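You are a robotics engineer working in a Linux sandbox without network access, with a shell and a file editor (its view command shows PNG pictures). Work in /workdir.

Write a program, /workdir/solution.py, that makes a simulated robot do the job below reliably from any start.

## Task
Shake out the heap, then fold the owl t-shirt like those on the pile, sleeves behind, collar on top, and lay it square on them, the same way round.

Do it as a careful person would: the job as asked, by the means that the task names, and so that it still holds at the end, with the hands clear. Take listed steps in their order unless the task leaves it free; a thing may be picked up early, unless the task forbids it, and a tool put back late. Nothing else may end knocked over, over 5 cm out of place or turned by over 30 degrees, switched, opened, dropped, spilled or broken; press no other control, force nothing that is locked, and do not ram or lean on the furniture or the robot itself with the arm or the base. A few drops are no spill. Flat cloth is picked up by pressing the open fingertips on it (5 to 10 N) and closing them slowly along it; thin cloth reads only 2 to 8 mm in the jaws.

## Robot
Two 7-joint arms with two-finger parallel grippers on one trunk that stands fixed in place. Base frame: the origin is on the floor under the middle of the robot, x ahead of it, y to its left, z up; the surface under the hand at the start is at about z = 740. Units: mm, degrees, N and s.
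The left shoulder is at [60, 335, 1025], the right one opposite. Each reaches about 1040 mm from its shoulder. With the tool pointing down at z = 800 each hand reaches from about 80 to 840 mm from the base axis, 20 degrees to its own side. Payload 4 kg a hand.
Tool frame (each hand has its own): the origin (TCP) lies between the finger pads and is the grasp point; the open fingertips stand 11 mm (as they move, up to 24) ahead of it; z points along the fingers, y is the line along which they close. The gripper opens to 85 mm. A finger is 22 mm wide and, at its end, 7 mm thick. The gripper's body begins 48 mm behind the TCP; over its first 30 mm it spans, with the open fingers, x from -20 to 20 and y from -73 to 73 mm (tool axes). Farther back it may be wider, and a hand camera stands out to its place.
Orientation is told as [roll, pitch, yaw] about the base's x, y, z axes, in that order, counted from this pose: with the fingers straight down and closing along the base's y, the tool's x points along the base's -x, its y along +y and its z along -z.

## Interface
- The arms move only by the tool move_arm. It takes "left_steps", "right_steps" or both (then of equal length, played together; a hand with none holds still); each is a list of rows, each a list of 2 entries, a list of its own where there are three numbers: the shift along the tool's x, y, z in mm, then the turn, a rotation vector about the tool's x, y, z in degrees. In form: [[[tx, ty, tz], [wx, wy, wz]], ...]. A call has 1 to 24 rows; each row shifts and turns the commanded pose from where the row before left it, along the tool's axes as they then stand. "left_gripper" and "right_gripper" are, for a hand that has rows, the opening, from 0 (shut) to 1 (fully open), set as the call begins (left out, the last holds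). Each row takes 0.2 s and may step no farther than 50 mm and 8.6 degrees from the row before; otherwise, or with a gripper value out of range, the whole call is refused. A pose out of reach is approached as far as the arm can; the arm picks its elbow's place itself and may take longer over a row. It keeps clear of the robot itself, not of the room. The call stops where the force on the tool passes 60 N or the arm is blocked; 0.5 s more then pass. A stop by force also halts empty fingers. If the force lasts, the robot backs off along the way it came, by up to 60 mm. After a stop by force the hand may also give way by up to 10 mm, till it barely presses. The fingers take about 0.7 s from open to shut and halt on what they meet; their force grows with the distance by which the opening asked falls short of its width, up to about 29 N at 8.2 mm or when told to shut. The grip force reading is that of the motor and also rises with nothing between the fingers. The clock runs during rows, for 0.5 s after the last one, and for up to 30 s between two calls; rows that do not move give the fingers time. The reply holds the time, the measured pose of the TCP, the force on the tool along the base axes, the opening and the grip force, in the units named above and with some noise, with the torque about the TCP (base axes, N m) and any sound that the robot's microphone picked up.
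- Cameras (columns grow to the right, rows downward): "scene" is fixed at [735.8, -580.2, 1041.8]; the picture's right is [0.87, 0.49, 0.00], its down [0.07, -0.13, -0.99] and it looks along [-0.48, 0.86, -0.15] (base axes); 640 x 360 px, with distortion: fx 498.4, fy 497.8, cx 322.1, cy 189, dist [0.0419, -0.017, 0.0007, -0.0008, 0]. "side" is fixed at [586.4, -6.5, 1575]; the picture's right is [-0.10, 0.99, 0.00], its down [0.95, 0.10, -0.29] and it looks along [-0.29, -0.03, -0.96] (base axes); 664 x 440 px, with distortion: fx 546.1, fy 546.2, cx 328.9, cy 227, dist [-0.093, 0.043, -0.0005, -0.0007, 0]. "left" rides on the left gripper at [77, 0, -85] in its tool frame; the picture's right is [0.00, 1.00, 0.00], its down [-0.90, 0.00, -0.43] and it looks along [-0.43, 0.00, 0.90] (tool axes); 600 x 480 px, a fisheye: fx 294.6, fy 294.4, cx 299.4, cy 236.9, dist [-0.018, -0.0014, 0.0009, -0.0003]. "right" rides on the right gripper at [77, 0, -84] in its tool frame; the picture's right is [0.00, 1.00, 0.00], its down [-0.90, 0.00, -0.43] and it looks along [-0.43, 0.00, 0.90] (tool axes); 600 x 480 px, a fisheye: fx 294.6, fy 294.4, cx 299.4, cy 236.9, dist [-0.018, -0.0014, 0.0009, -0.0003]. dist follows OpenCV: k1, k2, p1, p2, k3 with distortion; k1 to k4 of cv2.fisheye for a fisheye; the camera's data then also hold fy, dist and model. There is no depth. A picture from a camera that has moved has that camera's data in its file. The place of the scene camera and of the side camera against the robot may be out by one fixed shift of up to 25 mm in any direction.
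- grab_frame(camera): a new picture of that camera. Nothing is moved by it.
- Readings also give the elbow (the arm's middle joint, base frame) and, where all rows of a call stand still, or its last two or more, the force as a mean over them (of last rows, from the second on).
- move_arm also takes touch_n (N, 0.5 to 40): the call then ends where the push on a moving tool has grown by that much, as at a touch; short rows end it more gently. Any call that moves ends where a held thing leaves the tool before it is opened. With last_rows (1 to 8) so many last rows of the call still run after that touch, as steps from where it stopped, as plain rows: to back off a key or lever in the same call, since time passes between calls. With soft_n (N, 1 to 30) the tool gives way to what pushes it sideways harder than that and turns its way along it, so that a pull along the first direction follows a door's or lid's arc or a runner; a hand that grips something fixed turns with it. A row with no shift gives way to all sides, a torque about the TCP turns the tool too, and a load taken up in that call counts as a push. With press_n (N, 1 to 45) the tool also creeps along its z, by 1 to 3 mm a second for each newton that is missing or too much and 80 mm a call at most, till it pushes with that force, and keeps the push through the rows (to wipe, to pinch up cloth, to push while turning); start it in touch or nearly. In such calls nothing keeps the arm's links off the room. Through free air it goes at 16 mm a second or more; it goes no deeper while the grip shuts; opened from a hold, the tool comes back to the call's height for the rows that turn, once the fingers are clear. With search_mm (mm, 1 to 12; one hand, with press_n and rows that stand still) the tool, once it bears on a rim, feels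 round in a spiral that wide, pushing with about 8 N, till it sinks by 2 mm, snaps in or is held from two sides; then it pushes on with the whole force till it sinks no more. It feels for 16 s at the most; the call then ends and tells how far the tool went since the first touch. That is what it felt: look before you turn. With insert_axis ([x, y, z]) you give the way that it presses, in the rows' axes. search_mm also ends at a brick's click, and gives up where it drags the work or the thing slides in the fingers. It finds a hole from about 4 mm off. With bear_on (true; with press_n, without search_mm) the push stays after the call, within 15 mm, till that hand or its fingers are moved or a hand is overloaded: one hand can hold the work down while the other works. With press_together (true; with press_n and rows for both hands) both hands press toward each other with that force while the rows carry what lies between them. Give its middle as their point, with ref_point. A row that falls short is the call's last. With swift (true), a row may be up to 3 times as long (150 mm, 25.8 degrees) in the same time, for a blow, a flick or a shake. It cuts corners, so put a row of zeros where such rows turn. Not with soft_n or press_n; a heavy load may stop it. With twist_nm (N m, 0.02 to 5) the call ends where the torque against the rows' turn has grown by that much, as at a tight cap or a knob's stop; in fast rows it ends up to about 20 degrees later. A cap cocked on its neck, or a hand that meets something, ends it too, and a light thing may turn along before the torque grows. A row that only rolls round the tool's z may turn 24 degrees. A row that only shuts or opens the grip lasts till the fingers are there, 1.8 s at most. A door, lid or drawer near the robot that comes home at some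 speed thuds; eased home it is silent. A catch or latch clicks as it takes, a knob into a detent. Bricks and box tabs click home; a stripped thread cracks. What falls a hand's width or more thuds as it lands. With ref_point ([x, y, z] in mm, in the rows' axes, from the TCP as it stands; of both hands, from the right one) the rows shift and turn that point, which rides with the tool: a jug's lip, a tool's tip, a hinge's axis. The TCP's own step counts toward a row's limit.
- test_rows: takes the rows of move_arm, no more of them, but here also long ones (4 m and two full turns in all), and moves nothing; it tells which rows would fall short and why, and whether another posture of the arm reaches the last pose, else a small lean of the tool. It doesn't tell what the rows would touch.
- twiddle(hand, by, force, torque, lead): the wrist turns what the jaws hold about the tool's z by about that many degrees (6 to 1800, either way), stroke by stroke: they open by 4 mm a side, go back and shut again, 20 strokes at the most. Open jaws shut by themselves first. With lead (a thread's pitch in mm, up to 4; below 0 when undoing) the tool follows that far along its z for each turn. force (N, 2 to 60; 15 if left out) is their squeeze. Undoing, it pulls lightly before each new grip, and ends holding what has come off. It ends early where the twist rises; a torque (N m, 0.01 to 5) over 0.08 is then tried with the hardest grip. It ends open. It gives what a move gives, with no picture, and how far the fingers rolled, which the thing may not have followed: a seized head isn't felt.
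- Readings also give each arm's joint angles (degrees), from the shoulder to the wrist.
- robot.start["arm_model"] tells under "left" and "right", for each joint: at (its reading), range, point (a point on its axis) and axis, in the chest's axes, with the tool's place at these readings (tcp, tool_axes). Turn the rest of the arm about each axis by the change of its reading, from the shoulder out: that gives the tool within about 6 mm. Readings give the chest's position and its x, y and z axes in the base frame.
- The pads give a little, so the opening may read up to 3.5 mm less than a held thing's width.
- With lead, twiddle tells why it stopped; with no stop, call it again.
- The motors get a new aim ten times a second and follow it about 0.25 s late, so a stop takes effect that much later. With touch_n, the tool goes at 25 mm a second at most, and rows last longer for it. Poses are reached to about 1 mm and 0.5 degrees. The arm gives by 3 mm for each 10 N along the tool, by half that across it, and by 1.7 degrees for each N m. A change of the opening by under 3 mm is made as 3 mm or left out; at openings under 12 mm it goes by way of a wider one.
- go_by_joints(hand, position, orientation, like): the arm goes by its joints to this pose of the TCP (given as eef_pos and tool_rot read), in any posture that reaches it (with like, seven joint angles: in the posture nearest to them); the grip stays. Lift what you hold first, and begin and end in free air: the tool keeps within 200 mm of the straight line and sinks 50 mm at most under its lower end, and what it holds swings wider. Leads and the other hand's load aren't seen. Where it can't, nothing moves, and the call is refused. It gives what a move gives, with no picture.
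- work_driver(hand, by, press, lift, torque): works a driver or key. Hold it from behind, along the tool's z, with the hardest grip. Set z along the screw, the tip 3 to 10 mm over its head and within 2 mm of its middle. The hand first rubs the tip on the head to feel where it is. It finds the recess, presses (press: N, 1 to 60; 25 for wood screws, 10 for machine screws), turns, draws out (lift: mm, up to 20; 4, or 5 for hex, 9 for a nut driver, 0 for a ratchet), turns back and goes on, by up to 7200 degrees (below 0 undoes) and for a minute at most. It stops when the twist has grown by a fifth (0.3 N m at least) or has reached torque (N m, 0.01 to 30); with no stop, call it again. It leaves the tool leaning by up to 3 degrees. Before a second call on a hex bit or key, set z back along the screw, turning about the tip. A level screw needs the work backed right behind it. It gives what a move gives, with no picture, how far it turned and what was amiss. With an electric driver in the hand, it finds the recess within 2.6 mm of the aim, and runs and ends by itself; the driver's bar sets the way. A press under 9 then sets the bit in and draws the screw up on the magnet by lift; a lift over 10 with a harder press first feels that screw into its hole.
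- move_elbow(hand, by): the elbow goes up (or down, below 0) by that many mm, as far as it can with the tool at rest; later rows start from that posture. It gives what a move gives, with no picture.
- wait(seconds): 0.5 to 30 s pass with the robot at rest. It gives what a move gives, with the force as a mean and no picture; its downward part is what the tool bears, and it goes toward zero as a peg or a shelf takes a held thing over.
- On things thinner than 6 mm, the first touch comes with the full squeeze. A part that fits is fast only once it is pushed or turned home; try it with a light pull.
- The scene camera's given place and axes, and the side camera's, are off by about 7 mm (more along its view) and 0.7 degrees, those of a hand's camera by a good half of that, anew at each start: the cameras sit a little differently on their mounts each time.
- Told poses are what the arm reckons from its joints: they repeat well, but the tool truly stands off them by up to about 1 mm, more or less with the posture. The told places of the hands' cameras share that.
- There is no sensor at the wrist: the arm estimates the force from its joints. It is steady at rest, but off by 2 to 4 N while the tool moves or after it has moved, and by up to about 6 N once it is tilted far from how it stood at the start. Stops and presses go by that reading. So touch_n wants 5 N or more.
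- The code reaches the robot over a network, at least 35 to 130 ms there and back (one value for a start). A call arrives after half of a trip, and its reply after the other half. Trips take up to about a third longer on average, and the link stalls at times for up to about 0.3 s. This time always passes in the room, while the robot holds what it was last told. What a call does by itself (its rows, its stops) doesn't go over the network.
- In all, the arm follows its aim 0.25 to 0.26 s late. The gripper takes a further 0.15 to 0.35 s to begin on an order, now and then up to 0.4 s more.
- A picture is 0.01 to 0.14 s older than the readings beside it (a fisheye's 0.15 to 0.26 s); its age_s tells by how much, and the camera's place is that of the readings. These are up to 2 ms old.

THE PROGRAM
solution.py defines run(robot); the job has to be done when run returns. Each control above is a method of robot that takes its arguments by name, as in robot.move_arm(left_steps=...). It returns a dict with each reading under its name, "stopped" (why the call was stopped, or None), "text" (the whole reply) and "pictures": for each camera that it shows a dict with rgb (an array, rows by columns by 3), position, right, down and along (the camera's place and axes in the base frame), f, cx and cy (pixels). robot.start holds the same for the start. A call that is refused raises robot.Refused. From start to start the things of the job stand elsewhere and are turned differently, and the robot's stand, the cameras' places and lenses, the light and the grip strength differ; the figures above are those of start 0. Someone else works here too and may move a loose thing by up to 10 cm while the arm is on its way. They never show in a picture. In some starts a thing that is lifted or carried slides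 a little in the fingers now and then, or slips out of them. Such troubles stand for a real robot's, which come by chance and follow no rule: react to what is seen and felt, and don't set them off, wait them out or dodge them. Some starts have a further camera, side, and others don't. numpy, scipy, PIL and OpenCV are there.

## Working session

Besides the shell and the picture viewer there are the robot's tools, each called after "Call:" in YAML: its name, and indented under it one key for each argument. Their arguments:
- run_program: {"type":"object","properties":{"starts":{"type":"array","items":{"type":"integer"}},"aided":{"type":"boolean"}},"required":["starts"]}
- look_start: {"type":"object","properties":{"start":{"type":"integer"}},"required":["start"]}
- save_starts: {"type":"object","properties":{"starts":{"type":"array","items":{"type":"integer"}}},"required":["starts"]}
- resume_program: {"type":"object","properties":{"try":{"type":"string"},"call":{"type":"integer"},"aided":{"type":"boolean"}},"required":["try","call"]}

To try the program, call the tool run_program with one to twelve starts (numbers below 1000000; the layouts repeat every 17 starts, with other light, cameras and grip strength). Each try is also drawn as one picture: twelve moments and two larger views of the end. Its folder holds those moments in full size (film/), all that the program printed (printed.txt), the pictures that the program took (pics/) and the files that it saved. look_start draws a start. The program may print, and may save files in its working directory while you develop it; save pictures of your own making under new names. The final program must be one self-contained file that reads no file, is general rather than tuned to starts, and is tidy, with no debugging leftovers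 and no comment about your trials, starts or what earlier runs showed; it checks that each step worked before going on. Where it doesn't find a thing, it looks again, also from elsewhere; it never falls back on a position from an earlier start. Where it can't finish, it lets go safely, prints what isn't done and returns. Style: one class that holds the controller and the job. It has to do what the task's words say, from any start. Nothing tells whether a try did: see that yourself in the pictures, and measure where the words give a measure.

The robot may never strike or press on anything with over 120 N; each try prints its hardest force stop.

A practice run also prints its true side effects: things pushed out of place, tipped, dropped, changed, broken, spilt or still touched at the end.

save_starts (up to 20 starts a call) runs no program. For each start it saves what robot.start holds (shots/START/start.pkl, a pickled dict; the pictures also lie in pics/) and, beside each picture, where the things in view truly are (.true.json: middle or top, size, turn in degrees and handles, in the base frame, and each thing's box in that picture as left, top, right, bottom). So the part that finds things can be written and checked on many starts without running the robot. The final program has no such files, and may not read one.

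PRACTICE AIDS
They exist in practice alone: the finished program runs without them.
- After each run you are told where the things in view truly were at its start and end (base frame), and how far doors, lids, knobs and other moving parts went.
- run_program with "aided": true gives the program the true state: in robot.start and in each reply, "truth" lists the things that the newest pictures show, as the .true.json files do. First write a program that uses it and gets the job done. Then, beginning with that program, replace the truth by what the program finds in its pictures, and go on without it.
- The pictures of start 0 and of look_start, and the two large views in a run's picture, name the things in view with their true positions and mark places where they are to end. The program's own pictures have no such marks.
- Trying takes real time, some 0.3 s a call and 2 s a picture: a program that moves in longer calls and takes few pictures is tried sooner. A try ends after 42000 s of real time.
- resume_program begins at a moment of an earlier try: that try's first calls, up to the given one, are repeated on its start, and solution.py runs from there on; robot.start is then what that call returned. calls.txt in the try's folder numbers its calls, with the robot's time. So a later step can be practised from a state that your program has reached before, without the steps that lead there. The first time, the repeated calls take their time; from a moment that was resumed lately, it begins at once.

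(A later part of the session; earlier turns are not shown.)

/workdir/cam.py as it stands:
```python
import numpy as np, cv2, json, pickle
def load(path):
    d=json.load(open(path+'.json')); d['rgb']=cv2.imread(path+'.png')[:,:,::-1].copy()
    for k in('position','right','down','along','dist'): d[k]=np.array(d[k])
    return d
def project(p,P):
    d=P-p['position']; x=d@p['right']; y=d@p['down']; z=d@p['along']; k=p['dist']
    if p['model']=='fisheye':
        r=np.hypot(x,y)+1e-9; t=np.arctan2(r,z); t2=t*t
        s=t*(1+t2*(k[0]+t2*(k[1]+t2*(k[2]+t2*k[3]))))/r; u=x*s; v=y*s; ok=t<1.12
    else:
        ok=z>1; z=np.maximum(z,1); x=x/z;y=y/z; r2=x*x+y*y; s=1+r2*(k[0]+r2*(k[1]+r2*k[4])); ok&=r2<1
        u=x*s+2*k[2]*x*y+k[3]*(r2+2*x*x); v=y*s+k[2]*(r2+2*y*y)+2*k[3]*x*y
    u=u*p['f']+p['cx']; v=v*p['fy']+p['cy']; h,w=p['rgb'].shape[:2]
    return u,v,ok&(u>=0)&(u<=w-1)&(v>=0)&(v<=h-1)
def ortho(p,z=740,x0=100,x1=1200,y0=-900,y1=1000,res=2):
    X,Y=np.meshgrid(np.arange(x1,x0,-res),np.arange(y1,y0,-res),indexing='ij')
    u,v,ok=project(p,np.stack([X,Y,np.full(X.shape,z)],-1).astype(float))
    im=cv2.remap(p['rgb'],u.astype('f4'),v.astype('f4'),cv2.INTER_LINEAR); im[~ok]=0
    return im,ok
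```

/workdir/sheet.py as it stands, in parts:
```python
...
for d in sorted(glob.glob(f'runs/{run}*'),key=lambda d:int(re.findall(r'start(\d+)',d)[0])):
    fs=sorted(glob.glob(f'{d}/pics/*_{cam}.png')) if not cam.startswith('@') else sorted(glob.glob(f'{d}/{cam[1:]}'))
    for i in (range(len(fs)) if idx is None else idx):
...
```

Call:
resume_program:
  try: "010_start11"
  call: 106
  aided: true

```text
start 11: the program ran to its end; ended at 230 s after 28 calls; force stops 0; side effects: none; picture: runs/012_start11/film.png
truly, at the start (base frame, mm): owl t-shirt middle [506.0, -124.0, 772.0], its own corners (two of the hem, then the upper outer ends) [[584.0, -112.0, 741.0], [513.0, -127.0, 741.0], [447.0, -31.0, 741.0], [568.0, -196.0, 741.0]], the middle of its top edge [420.0, -110.0, 745.0], 21% lying open; folded t-shirt middle [458.0, -437.0, 777.0], turned -94.0 degrees; folded t-shirt middle [468.0, -438.0, 756.0], turned -97.0 degrees; pressing mat middle [464.0, -433.0, 743.0], turned -95.0 degrees; scalloped mount middle [574.0, -715.0, 799.0], turned -90.0 degrees; tree layer middle [526.0, -715.0, 799.0], turned -90.0 degrees; grass layer middle [625.0, -715.0, 799.0], turned -90.0 degrees; battery light bar middle [479.0, -715.0, 757.0], turned -90.0 degrees
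truly, at the end (base frame, mm): owl t-shirt middle [430.0, -425.0, 798.0], its own corners (two of the hem, then the upper outer ends) [[515.0, -342.0, 786.0], [495.0, -503.0, 797.0], [487.0, -414.0, 796.0], [455.0, -384.0, 793.0]], the middle of its top edge [552.0, -422.0, 789.0], 32% lying open; folded t-shirt middle [458.0, -437.0, 777.0], turned -94.0 degrees
```

```bash
cd /workdir; for r in 011 012; do grep -E 'VARI|~|END|# pile|real=' runs/${r}_start11/printed.txt | grep -E 'VARI|~|END|pile|let_go>move|pinch>stay' | cut -c1-200; done; ls runs/012_start11/pics; cat > sc.py <<'EOF'
import sys,glob,cv2,numpy as np,json
from cam import load
# sc.py dirs... : scene pictures cropped round the pile
import re
rows=[]
for d in sys.argv[1:]:
    l=[l for l in open(f'runs/{d}/printed.txt') if '# pile' in l][-1]; c=np.array([*eval(re.search(r'\[.*?\]',l).group()),860.]); r=[]
    for f in sorted(glob.glob(f'runs/{d}/pics/*_scene.png'))[-8:]:
        p=load(f[:-4]); q=c-p['position']; z=q@p['along']; u=int(p['cx']+p['f']*(q@p['right'])/z); im=cv2.imread(f)
        r.append(cv2.resize(im,None,fx=.7,fy=.7,interpolation=cv2.INTER_AREA))
    rows+=r+[r[0]*0]*(-len(r)%4)
cv2.imwrite('view/a.png',np.vstack([np.hstack(rows[k:k+4]) for k in range(0,len(rows),4)]))
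EOF
python sc.py 011_start11 012_start11
```

```text
VARIANT base 22:07:43
   # pile ([456.0, -435.0], -2.9) 777.8 230.2 191.5 bench ([460.0, 0.0], 0.0)
run>pinch>stay t=206.8 real=63 | r [476, -64, 748, 90, 0, 0] F[-1.0, -0.5, 6.9] w7.2 j6 45 e-18 | l [464, 75, 755, 112, 15, -37] F[0.2, -0.9, 4.8] w7.5 j6 34 e0
   ~ pinched [[296, 44, 755], [325, -58, 754], [355, 12, 764], [391, 38, 758]] neck [280, -1, 742] hem d 106 top 785.0
   ~ 5 [[311, 82, 854], [334, -55, 866], [327, 21, 892], [328, 49, 930]] neck [340, 20, 817] hem d 139 top 1048.0
   ~ 8 [[537, -354, 789], [524, -499, 790], [527, -435, 800], [521, -386, 852]] neck [564, -426, 791] hem d 146 top 973.0
   ~ 9 [[536, -354, 791], [524, -500, 795], [527, -430, 789], [482, -381, 800]] neck [561, -426, 791] hem d 147 top 915.0
   ~ 10 [[514, -357, 795], [499, -500, 799], [509, -425, 794], [463, -379, 801]] neck [554, -428, 792] hem d 144 top 851.0
   ~ 11 [[492, -355, 797], [484, -498, 798], [490, -421, 798], [445, -375, 801]] neck [545, -425, 789] hem d 143 top 825.0
run>let_go>move t=222.8 real=331 | r [305, -496, 863, 87, 0, 0] F[-0.1, -2.2, -1.4] w24.1 j6 44 e-12 | l [321, -356, 871, 109, 13, -38] F[0.3, -0.1, -0.6] w23.5 j6 9 e2
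   END hem [[35, 81], [31, -63]] cuffs [[34, 19], [-13, 59]] neck [87, 12] box [[-133, 87], [-131, -91], [86, -85], [79, 102]] top 822.0
VARIANT edge 22:13:47
   # pile ([456.0, -435.0], -2.9) 777.8 230.2 191.5 bench ([460.0, 0.0], 0.0)
run>pinch>stay t=206.3 real=44 | r [476, -64, 749, 90, 0, 0] F[-1.2, -1.2, 7.2] w7.2 j6 46 e-19 | l [465, 75, 756, 112, 16, -41] F[2.3, 0.2, 5.9] w8.1 j6 55 e-7
   ~ pinched [[298, 45, 755], [325, -57, 754], [356, 13, 763], [392, 39, 758]] neck [281, 0, 742] hem d 106 top 785.0
   ~ 5 [[306, 85, 855], [334, -54, 865], [327, 21, 892], [329, 46, 928]] neck [343, 20, 816] hem d 142 top 1048.0
   ~ 8 [[569, -349, 760], [582, -503, 773], [583, -423, 789], [573, -395, 828]] neck [595, -427, 749] hem d 155 top 953.0
   ~ 9 [[565, -346, 766], [569, -506, 786], [553, -418, 791], [527, -391, 815]] neck [588, -427, 750] hem d 161 top 943.0
   ~ 10 [[551, -344, 782], [540, -505, 795], [528, -416, 793], [496, -387, 793]] neck [582, -425, 759] hem d 162 top 886.0
   ~ 11 [[526, -343, 788], [511, -503, 797], [502, -414, 795], [468, -385, 792]] neck [572, -421, 788] hem d 161 top 844.0
   ~ 12 [[514, -341, 786], [496, -502, 797], [487, -413, 796], [454, -384, 793]] neck [554, -420, 789] hem d 162 top 827.0
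run>let_go>move t=224.4 real=300 | r [308, -497, 864, 87, 0, 0] F[0.1, -0.8, -0.2] w24.1 j6 44 e-11 | l [323, -355, 872, 109, 14, -42] F[3.5, -1.1, -0.9] w24.1 j6 2 e2
   END hem [[54, 96], [42, -66]] cuffs [[30, 23], [-4, 51]] neck [95, 18] box [[-131, 89], [-131, -91], [91, -90], [83, 107]] top 816.0
138_left.json
138_left.png
139_right.json
139_right.png
145_left.json
145_left.png
147_scene.json
147_scene.png
149_scene.json
149_scene.png
151_scene.json
151_scene.png
153_scene.json
153_scene.png
155_scene.json
155_scene.png
157_scene.json
157_scene.png
162_left.json
162_left.png
163_right.json
163_right.png
164_scene.json
164_scene.png
```

View /workdir/view/a.png

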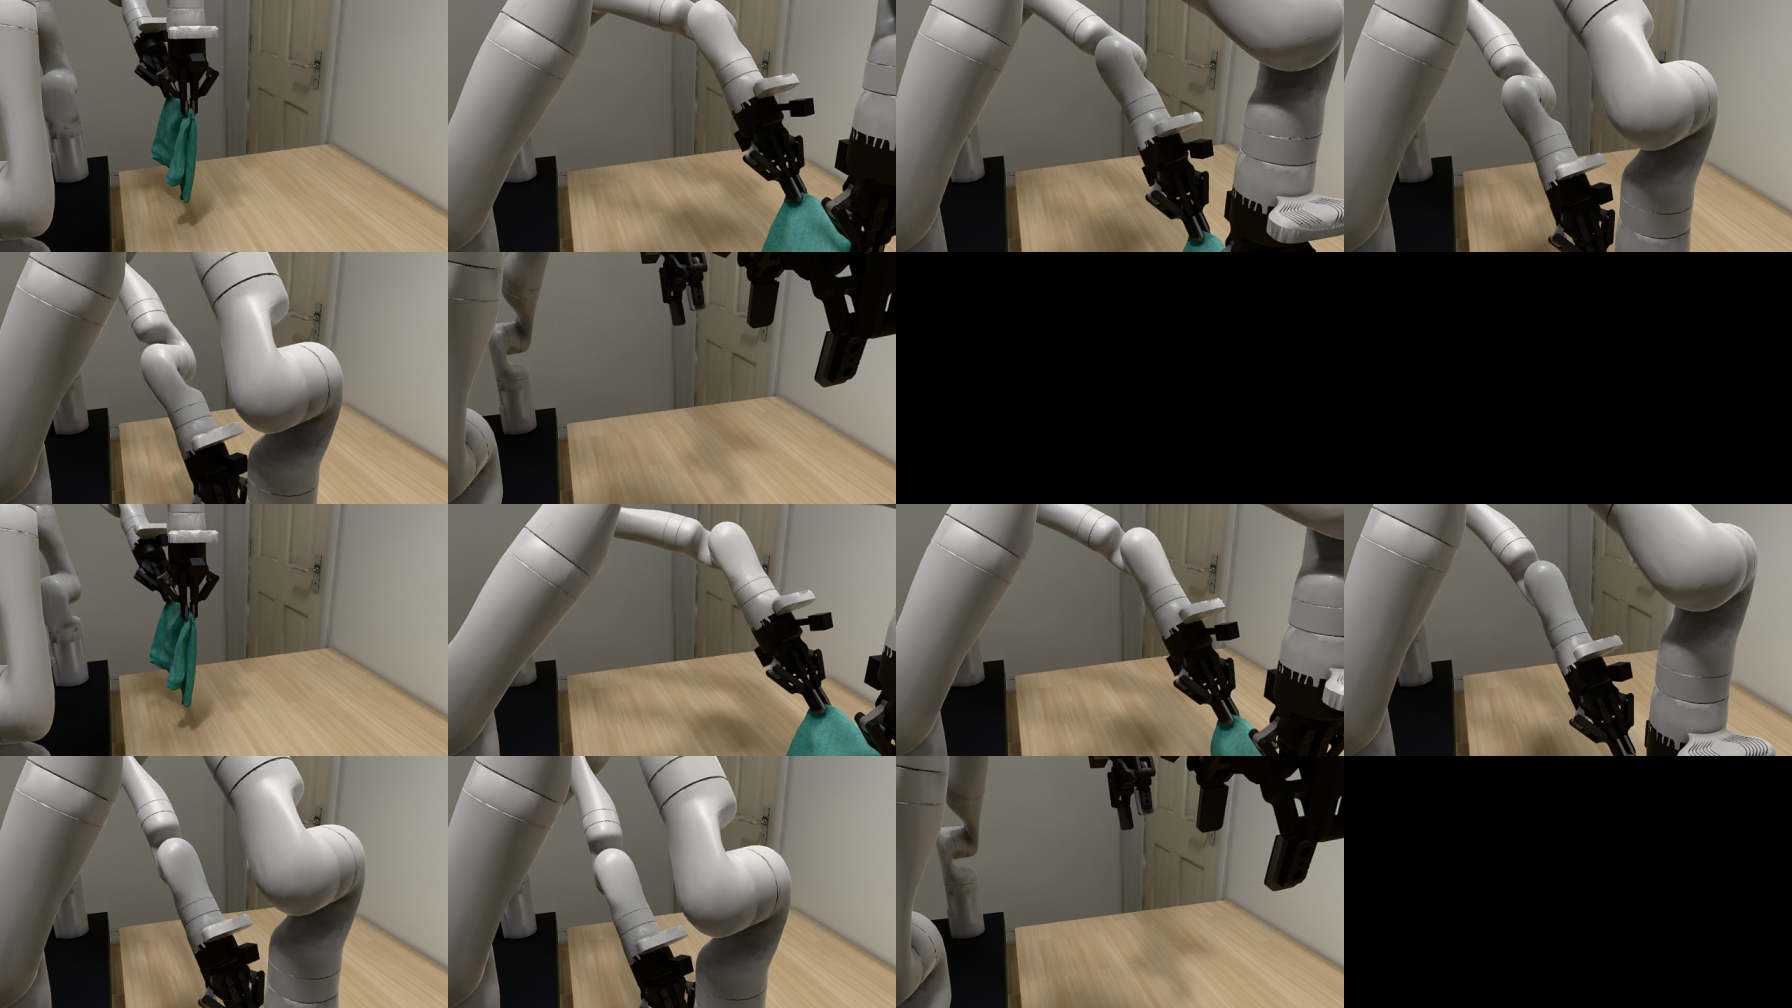

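```bash
cd /workdir && cat > ends.py <<'EOF'
import cv2,numpy as np,glob,sys,re
from cam import load
from see import *
# ends.py RUN "[starts]" | ends.py dir dir ... : close-ups of the pile from the last hand pictures
dirs=[f'{sys.argv[1]}_start{i}' for i in eval(sys.argv[2])] if len(sys.argv[1])==3 else sys.argv[1:]; rows=[]
for n in dirs:
    d='runs/'+n; r=[]
    l=[l for l in open(d+'/printed.txt') if '# pile' in l][-1]; c=vec(*eval(re.search(r'\[.*?\]',l).group()),800)
    for cam in ('left','right'):
        f=sorted(glob.glob(f'{d}/pics/*_{cam}.png'),key=lambda f:int(f.split('/')[-1].split('_')[0]))[-1]; p=load(f[:-4]); u,v=project(p,c); im=np.pad(cv2.imread(f),((120,120),(120,120),(0,0)))
        u,v=np.clip(u,0,599),np.clip(v,0,479)
        im=cv2.resize(im[int(v)+10:int(v)+230,int(u)+10:int(u)+230],None,fx=1.3,fy=1.3,interpolation=cv2.INTER_CUBIC); cv2.putText(im,n.replace('_start','/'),(4,16),0,.6,(0,0,200),2); r.append(im)
    rows.append(np.hstack(r))
while len(rows)>3 and len(rows)%3: rows.append(rows[0]*0)
cv2.imwrite('view/a.png',np.vstack([np.hstack(rows[k:k+3]) for k in range(0,len(rows),3)]))
EOF
python ends.py 010_start11 011_start11 012_start11; grep -E "pinch|carry" runs/010_start11/printed.txt | tail -9 | cut -c1-200
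```

```text
fold_hem_up>carry>let_go>move t=189.6 real=1123 | r [301, -71, 833, 91, 0, 0] F[1.0, -0.3, -1.0] w24.1 j6 40 e-4 | l [293, 68, 834, 271, 0, 0] F[-0.3, 2.2, -1.7] w24.1 j6 40 e-7
carry>pinch>travel>move t=199.0 real=1131 | l [468, 80, 863, 114, 16, -36] F[0.9, 0.2, 0.3] w40.3 j6 20 e-7 | r [477, -69, 855, 91, 0, 0] F[-0.1, -1.8, -0.4] w40.0 j6 59 e-19
run>carry>pinch>move t=200.1 real=1132 | r [476, -70, 800, 91, 0, 0] F[1.3, -1.3, 0.4] w40.0 j6 52 e-21 | l [468, 80, 807, 114, 16, -36] F[0.9, 1.4, 0.6] w40.3 j6 25 e-4
run>carry>pinch t=202.9 real=1151 | r [477, -70, 747, 91, 0, 0] F[0.8, 0.3, 5.3] w40.3 j6 45 e-19 | l [469, 81, 754, 114, 16, -36] F[1.0, 0.3, 3.9] w40.3 j6 37 e1
run>carry>pinch>move t=203.7 real=1163 | r [477, -70, 747, 91, 0, 0] F[0.8, 0.2, 5.3] w40.3 j6 45 e-19 | l [469, 80, 754, 114, 16, -37] F[1.1, 0.6, 6.4] w40.9 j6 38 e1
run>carry>pinch>stay t=205.0 real=1190 | r [477, -69, 748, 91, 0, 0] F[0.5, -1.1, 6.3] w7.2 j6 45 e-18 | l [468, 79, 754, 113, 16, -37] F[0.7, 0.8, 4.9] w6.1 j6 38 e2
run>carry>move t=215.2 real=1340 | r [350, -503, 803, 87, 0, 0] F[1.7, -0.6, 1.7] w7.2 j6 37 e-19 | l [370, -354, 807, 109, 14, -38] F[2.3, 0.7, -0.6] w5.5 j6 3 e1
run>carry>let_go>stay t=217.1 real=1367 | r [349, -503, 802, 87, 0, 0] F[1.1, -1.6, 0.2] w24.1 j6 38 e-21 | l [369, -354, 805, 109, 13, -38] F[0.6, 1.9, -0.6] w23.5 j6 4 e0
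run>carry>let_go>move t=219.8 real=1382 | r [305, -500, 865, 87, 0, 0] F[1.5, -1.2, -0.7] w24.1 j6 44 e-12 | l [324, -353, 867, 109, 13, -37] F[1.8, 0.1, -2.3] w23.5 j6 9 e1
```

View /workdir/view/a.png

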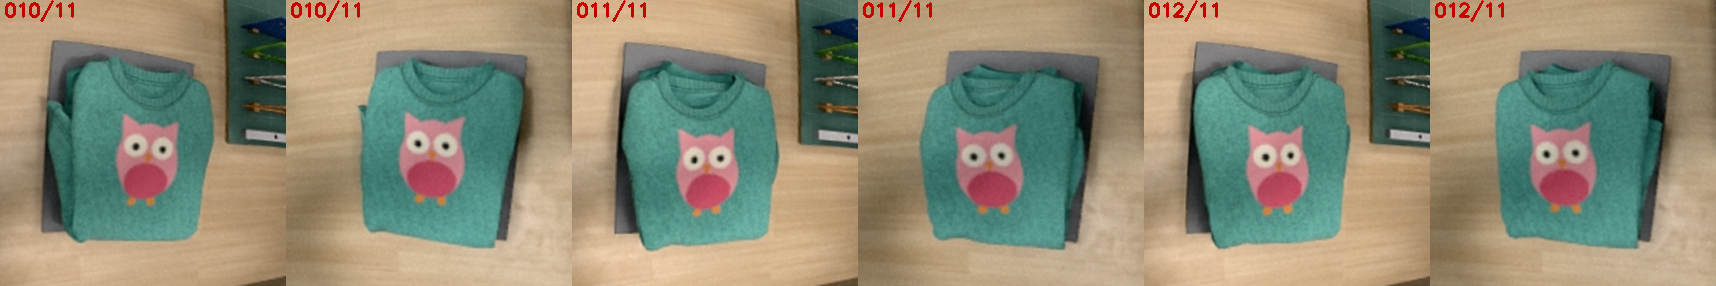

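```bash
cd /workdir && for i in 2 4; do echo == $i; grep -E "real=|plan|SETB" runs/010_start$i/printed.txt | tail -9 | cut -c1-200; done; echo == 6; grep -E "real=|plan|SETB|!" runs/010_start6/printed.txt | tail -16 | cut -c1-330; echo; grep -E "UNW|elbow|real=" runs/010_start0/printed.txt | tail -7 | cut -c1-330; tail -c 3600 runs/010_start0/printed.txt | head -c 600; grep -h "# pile" runs/010_start*/printed.txt
```

```text
== 2
spread>see_shirt>look>stay t=95.0 real=572 | l [460, 305, 1153, 180, 0, -19] F[-0.4, 0.7, 1.1] w85.1 j6 99 e-1 | r [459, -4, 1153, 180, 0, 20] F[-0.1, 1.2, -0.5] w84.7 j6 89 e1
   plan cost 0 cpu 0.1 {'left': [677, 268, 742, 171, 0, 0]}
carry>pinch>travel>move t=100.6 real=577 | l [677, 279, 851, 171, 0, 1] F[-0.6, 0.9, 0.2] w40.5 j6 71 e-2 | r [377, -573, 1125, 180, 0, 0] F[-1.1, -1.3, -0.2] w40.1 j6 94 e-2
run>carry>pinch>move t=101.8 real=578 | l [677, 280, 797, 171, 0, 1] F[0.2, 0.3, 0.1] w40.5 j6 64 e-3
run>carry>pinch t=104.9 real=583 | l [677, 280, 741, 171, 0, 1] F[0.2, 0.9, 1.5] w40.5 j6 57 e-2
run>carry>pinch>move t=105.7 real=588 | l [677, 280, 741, 171, 0, 1] F[-0.3, 1.5, 3.4] w40.5 j6 57 e-1
run>carry>pinch>move t=106.5 real=594 | l [678, 279, 740, 171, 0, 1] F[-1.3, 2.0, 6.4] w40.5 j6 57 e-2
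run>carry>pinch>stay t=108.1 real=606 | l [678, 279, 742, 171, 0, 1] F[-0.1, 0.3, 7.0] w0.0 j6 57 e0
SETBACK there is no cloth in the left hand
== 4
see_shirt>look>travel>move t=150.3 real=1000 | l [573, 492, 1148, 180, 10, -19] F[-1.6, 1.5, 0.1] w85.2 j6 106 e-1 | r [598, 124, 1125, 180, 6, 29] F[-0.2, -1.3, -0.5] w85.2 j6 82 e1
run>see_shirt>look>stay t=151.8 real=1001 | l [572, 493, 1148, 180, 9, -19] F[-1.7, 1.6, -0.1] w85.2 j6 106 e0 | r [598, 126, 1123, 180, 6, 29] F[0.4, -1.8, -1.7] w85.2 j6 82 e1
   plan cost 0 cpu 0.1 {'left': [615, 522, 742, 173, 0, 0]}
carry>pinch>travel>move t=158.4 real=1007 | l [615, 529, 853, 173, 0, 1] F[-0.8, -0.3, -0.9] w39.5 j6 65 e-1 | r [383, -571, 1123, 180, 0, 0] F[-1.9, -1.8, -1.8] w40.0 j6 94 e-2
run>carry>pinch>move t=159.4 real=1008 | l [616, 529, 798, 173, 0, 1] F[-1.1, 3.0, 0.0] w39.5 j6 58 e-1
run>carry>pinch t=162.3 real=1019 | l [616, 530, 743, 173, 0, 1] F[-1.0, -0.6, 1.3] w40.0 j6 52 e-2
run>carry>pinch>move t=163.1 real=1028 | l [616, 530, 743, 173, 0, 0] F[-2.2, -0.6, 4.1] w40.0 j6 51 e-1
run>carry>pinch>stay t=164.5 real=1045 | l [617, 530, 744, 173, 0, 1] F[-0.7, -0.3, 4.4] w0.0 j6 52 e-1
SETBACK there is no cloth in the left hand
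== 6
run>carry>move t=133.8 real=745 | l [409, 489, 756, 177, 0, 1] F[1.0, 1.2, 0.7] w1.9 j6 27 e-5
run>carry>let_go>stay t=135.0 real=757 | l [409, 490, 756, 177, 0, 1] F[0.5, 0.9, 0.3] w23.9 j6 27 e-5
run>carry>let_go>move t=136.8 real=767 | l [404, 458, 826, 177, 0, 1] F[0.4, 0.7, 0.6] w23.9 j6 38 e-4
see_shirt>look>travel>move t=141.6 real=770 | l [445, 556, 1166, 180, 6, -10] F[-0.3, 0.2, -1.1] w85.1 j6 106 e-1 | r [446, 271, 1134, 179, 6, 25] F[-0.7, -0.6, -0.7] w85.1 j6 92 e-17
run>see_shirt>look>stay t=142.3 real=770 | l [445, 557, 1166, 180, 6, -10] F[-0.5, 0.4, -1.4] w85.1 j6 106 e-1 | r [446, 271, 1134, 179, 6, 25] F[-0.7, -0.8, -2.8] w85.1 j6 91 e-16
   plan cost 0 cpu 0.1 {'left': [698, 322, 742, 177, 0, 0]}
carry>pinch>travel>move t=149.1 real=776 | l [700, 329, 847, 177, 0, 1] F[0.3, 0.8, 0.1] w39.5 j6 73 e-5 | r [364, -574, 1131, 179, 0, -1] F[2.0, -0.6, -1.8] w39.9 j6 98 e-19
run>carry>pinch>move t=150.8 real=777 | l [700, 328, 792, 177, 0, 1] F[0.6, 1.1, -0.1] w39.5 j6 66 e-6
run>carry>pinch t=153.6 real=792 | l [701, 329, 740, 177, 0, 1] F[-1.6, 0.3, 6.9] w39.9 j6 60 e-5
run>carry>pinch>stay t=159.1 real=855 | l [702, 331, 742, 177, 1, 1] F[0.5, 2.1, 9.0] w3.4 j6 60 e-4
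run>carry>move t=160.5 real=871 | l [702, 374, 749, 177, 0, 0] F[-0.5, -1.1, 0.8] w3.4 j6 62 e-8
run>carry>let_go>stay t=161.8 real=888 | l [702, 374, 748, 177, 0, 0] F[-0.5, -0.5, -0.3] w23.6 j6 62 e-8
run>carry>let_go>move t=163.6 real=906 | l [704, 406, 819, 177, 0, 1] F[-0.2, 0.9, -0.9] w23.6 j6 71 e-7
see_shirt>look>travel>move t=167.8 real=910 | l [487, 511, 1111, 179, 5, -11] F[1.2, 0.3, -1.0] w85.1 j6 96 e-2 | r [449, 54, 1136, 179, 3, 20] F[0.6, -0.3, -1.8] w85.1 j6 85 e-53
     ! right hand out of reach, approached as far as the arm can: row 17 (row 17: joint 1 at its end (1 is at the shoulder); short by 43.0 mm and 1.0 degrees) [-22.7, 21.4, 15.1, 65.3, -17.7, 96.3, 36.0] [175.3, -36.7, 98.1, 66.0, 31.4, 84.9, -66.0]
SETBACK an arm was stopped on its way

run>carry>let_go>stay t=191.2 real=1339 | r [435, -437, 811, 102, 0, 0] F[-0.7, 0.0, 0.6] w24.0 j6 40 e-8 | l [406, -266, 809, 102, 7, -31] F[-1.3, -0.2, 1.4] w24.4 j6 16 e-6
run>carry>let_go>move t=193.2 real=1357 | r [391, -445, 875, 102, 0, 0] F[-0.8, 0.1, -1.3] w24.0 j6 47 e-6 | l [361, -277, 872, 102, 7, -31] F[-0.6, -0.1, 0.2] w24.4 j6 21 e-3
run>look>travel>move t=197.1 real=1359 | l [478, -148, 1141, 180, 0, -23] F[-0.6, 1.0, -0.1] w85.1 j6 89 e4 | r [451, -454, 1164, 180, 3, 16] F[-0.2, 0.5, -0.8] w84.7 j6 108 e-2
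run>look>stay t=197.9 real=1360 | l [478, -148, 1141, 180, 0, -23] F[-1.1, 1.3, 0.3] w85.1 j6 89 e4 | r [452, -454, 1164, 180, 3, 16] F[0.0, 1.1, -0.3] w84.7 j6 108 e-2
run>travel>move t=203.2 real=1366 | l [376, 571, 1120, 180, 0, 0] F[-1.1, 0.7, -0.6] w85.1 j6 93 e-2 | r [378, -573, 1125, 180, 0, 0] F[-0.8, 0.7, 0.7] w84.7 j6 94 e-2
run>look>travel>move t=211.7 real=1371 | l [478, -147, 1142, 180, 0, -22] F[-0.9, -0.6, 0.2] w85.1 j6 90 e3 | r [452, -454, 1164, 180, 3, 16] F[-0.9, -0.6, -1.1] w84.7 j6 118 e-30
run>look>stay t=213.3 real=1373 | l [478, -149, 1142, 180, 0, -22] F[-1.2, 0.2, -0.1] w85.1 j6 90 e3 | r [452, -454, 1164, 180, 3, 16] F[-0.9, -0.6, -1.0] w84.7 j6 118 e-30
06.8
left_eef_pos: [376.0, 570.3, 1144.5]
left_tool_rot: [-0.5, -0.1, -179.7]
left_wrist_force: [-1.1, 0.1, -1.1]
left_moment: [-0.03, 0.0, 0.13]
left_width: 85.1
left_finger_force: 0.0
left_joint [10.3, 45.2, 115.1, 76.1, -46.3, 117.0, 87.4]
run>look>travel>move t=211.7 real=1371 | l [478, -147, 1142, 180, 0, -22] F[-0.9, -0.6, 0.2] w85.1 j6 90 e3 | r [452, -454, 1164, 180, 3, 16] F[-0.9, -0.6, -1.1] w84.7 j6 118 e-30
run>look>stay t=213.3 real=1373 | l [478, -149, 1142, 180, 0, -22] F[-1.2, 0.2, -0.1] w85.1 j6 90 e3 | r [452, -454, 1164, 180, 3, 16] F[-0.9, -0.6, -1.0] w84.7 j6 118 e-30



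    # pile ([517.0, -323.0], 11.8) 785.2 232.2 193.3 bench ([550.0, 50.0], 0.0)
   # pile ([562.0, -607.0], -11.8) 784.5 233.9 192.3 bench ([650.0, -90.0], 0.0)
   # pile ([381.0, -241.0], 3.2) 780.8 232.4 191.1 bench ([480.0, 110.0], -10.0)
   # pile ([456.0, -435.0], -2.9) 777.8 230.2 191.5 bench ([460.0, 0.0], 0.0)
   # pile ([504.0, -301.0], 1.9) 782.8 230.4 190.6 bench ([550.0, 80.0], 0.0)
   # pile ([426.0, -118.0], 3.6) 795.7 225.4 181.4 bench ([480.0, 230.0], -10.0)
   # pile ([469.0, -295.0], 5.0) 787.5 228.9 188.0 bench ([500.0, 80.0], 0.0)
   # pile ([468.0, -235.0], -24.6) 785.5 231.4 191.9 bench ([500.0, 150.0], -10.0)
   # pile ([635.0, -24.0], -0.4) 772.3 234.7 193.8 bench ([650.0, 330.0], -10.0)
   # pile ([446.0, 111.0], 5.2) 780.7 229.0 190.0 bench ([510.0, 460.0], -10.0)
   # pile ([545.0, -357.0], 23.2) 783.5 229.9 193.1 bench ([600.0, 30.0], 0.0)
   # pile ([407.0, -262.0], -5.5) 783.1 227.3 187.9 bench ([510.0, 120.0], 0.0)
```

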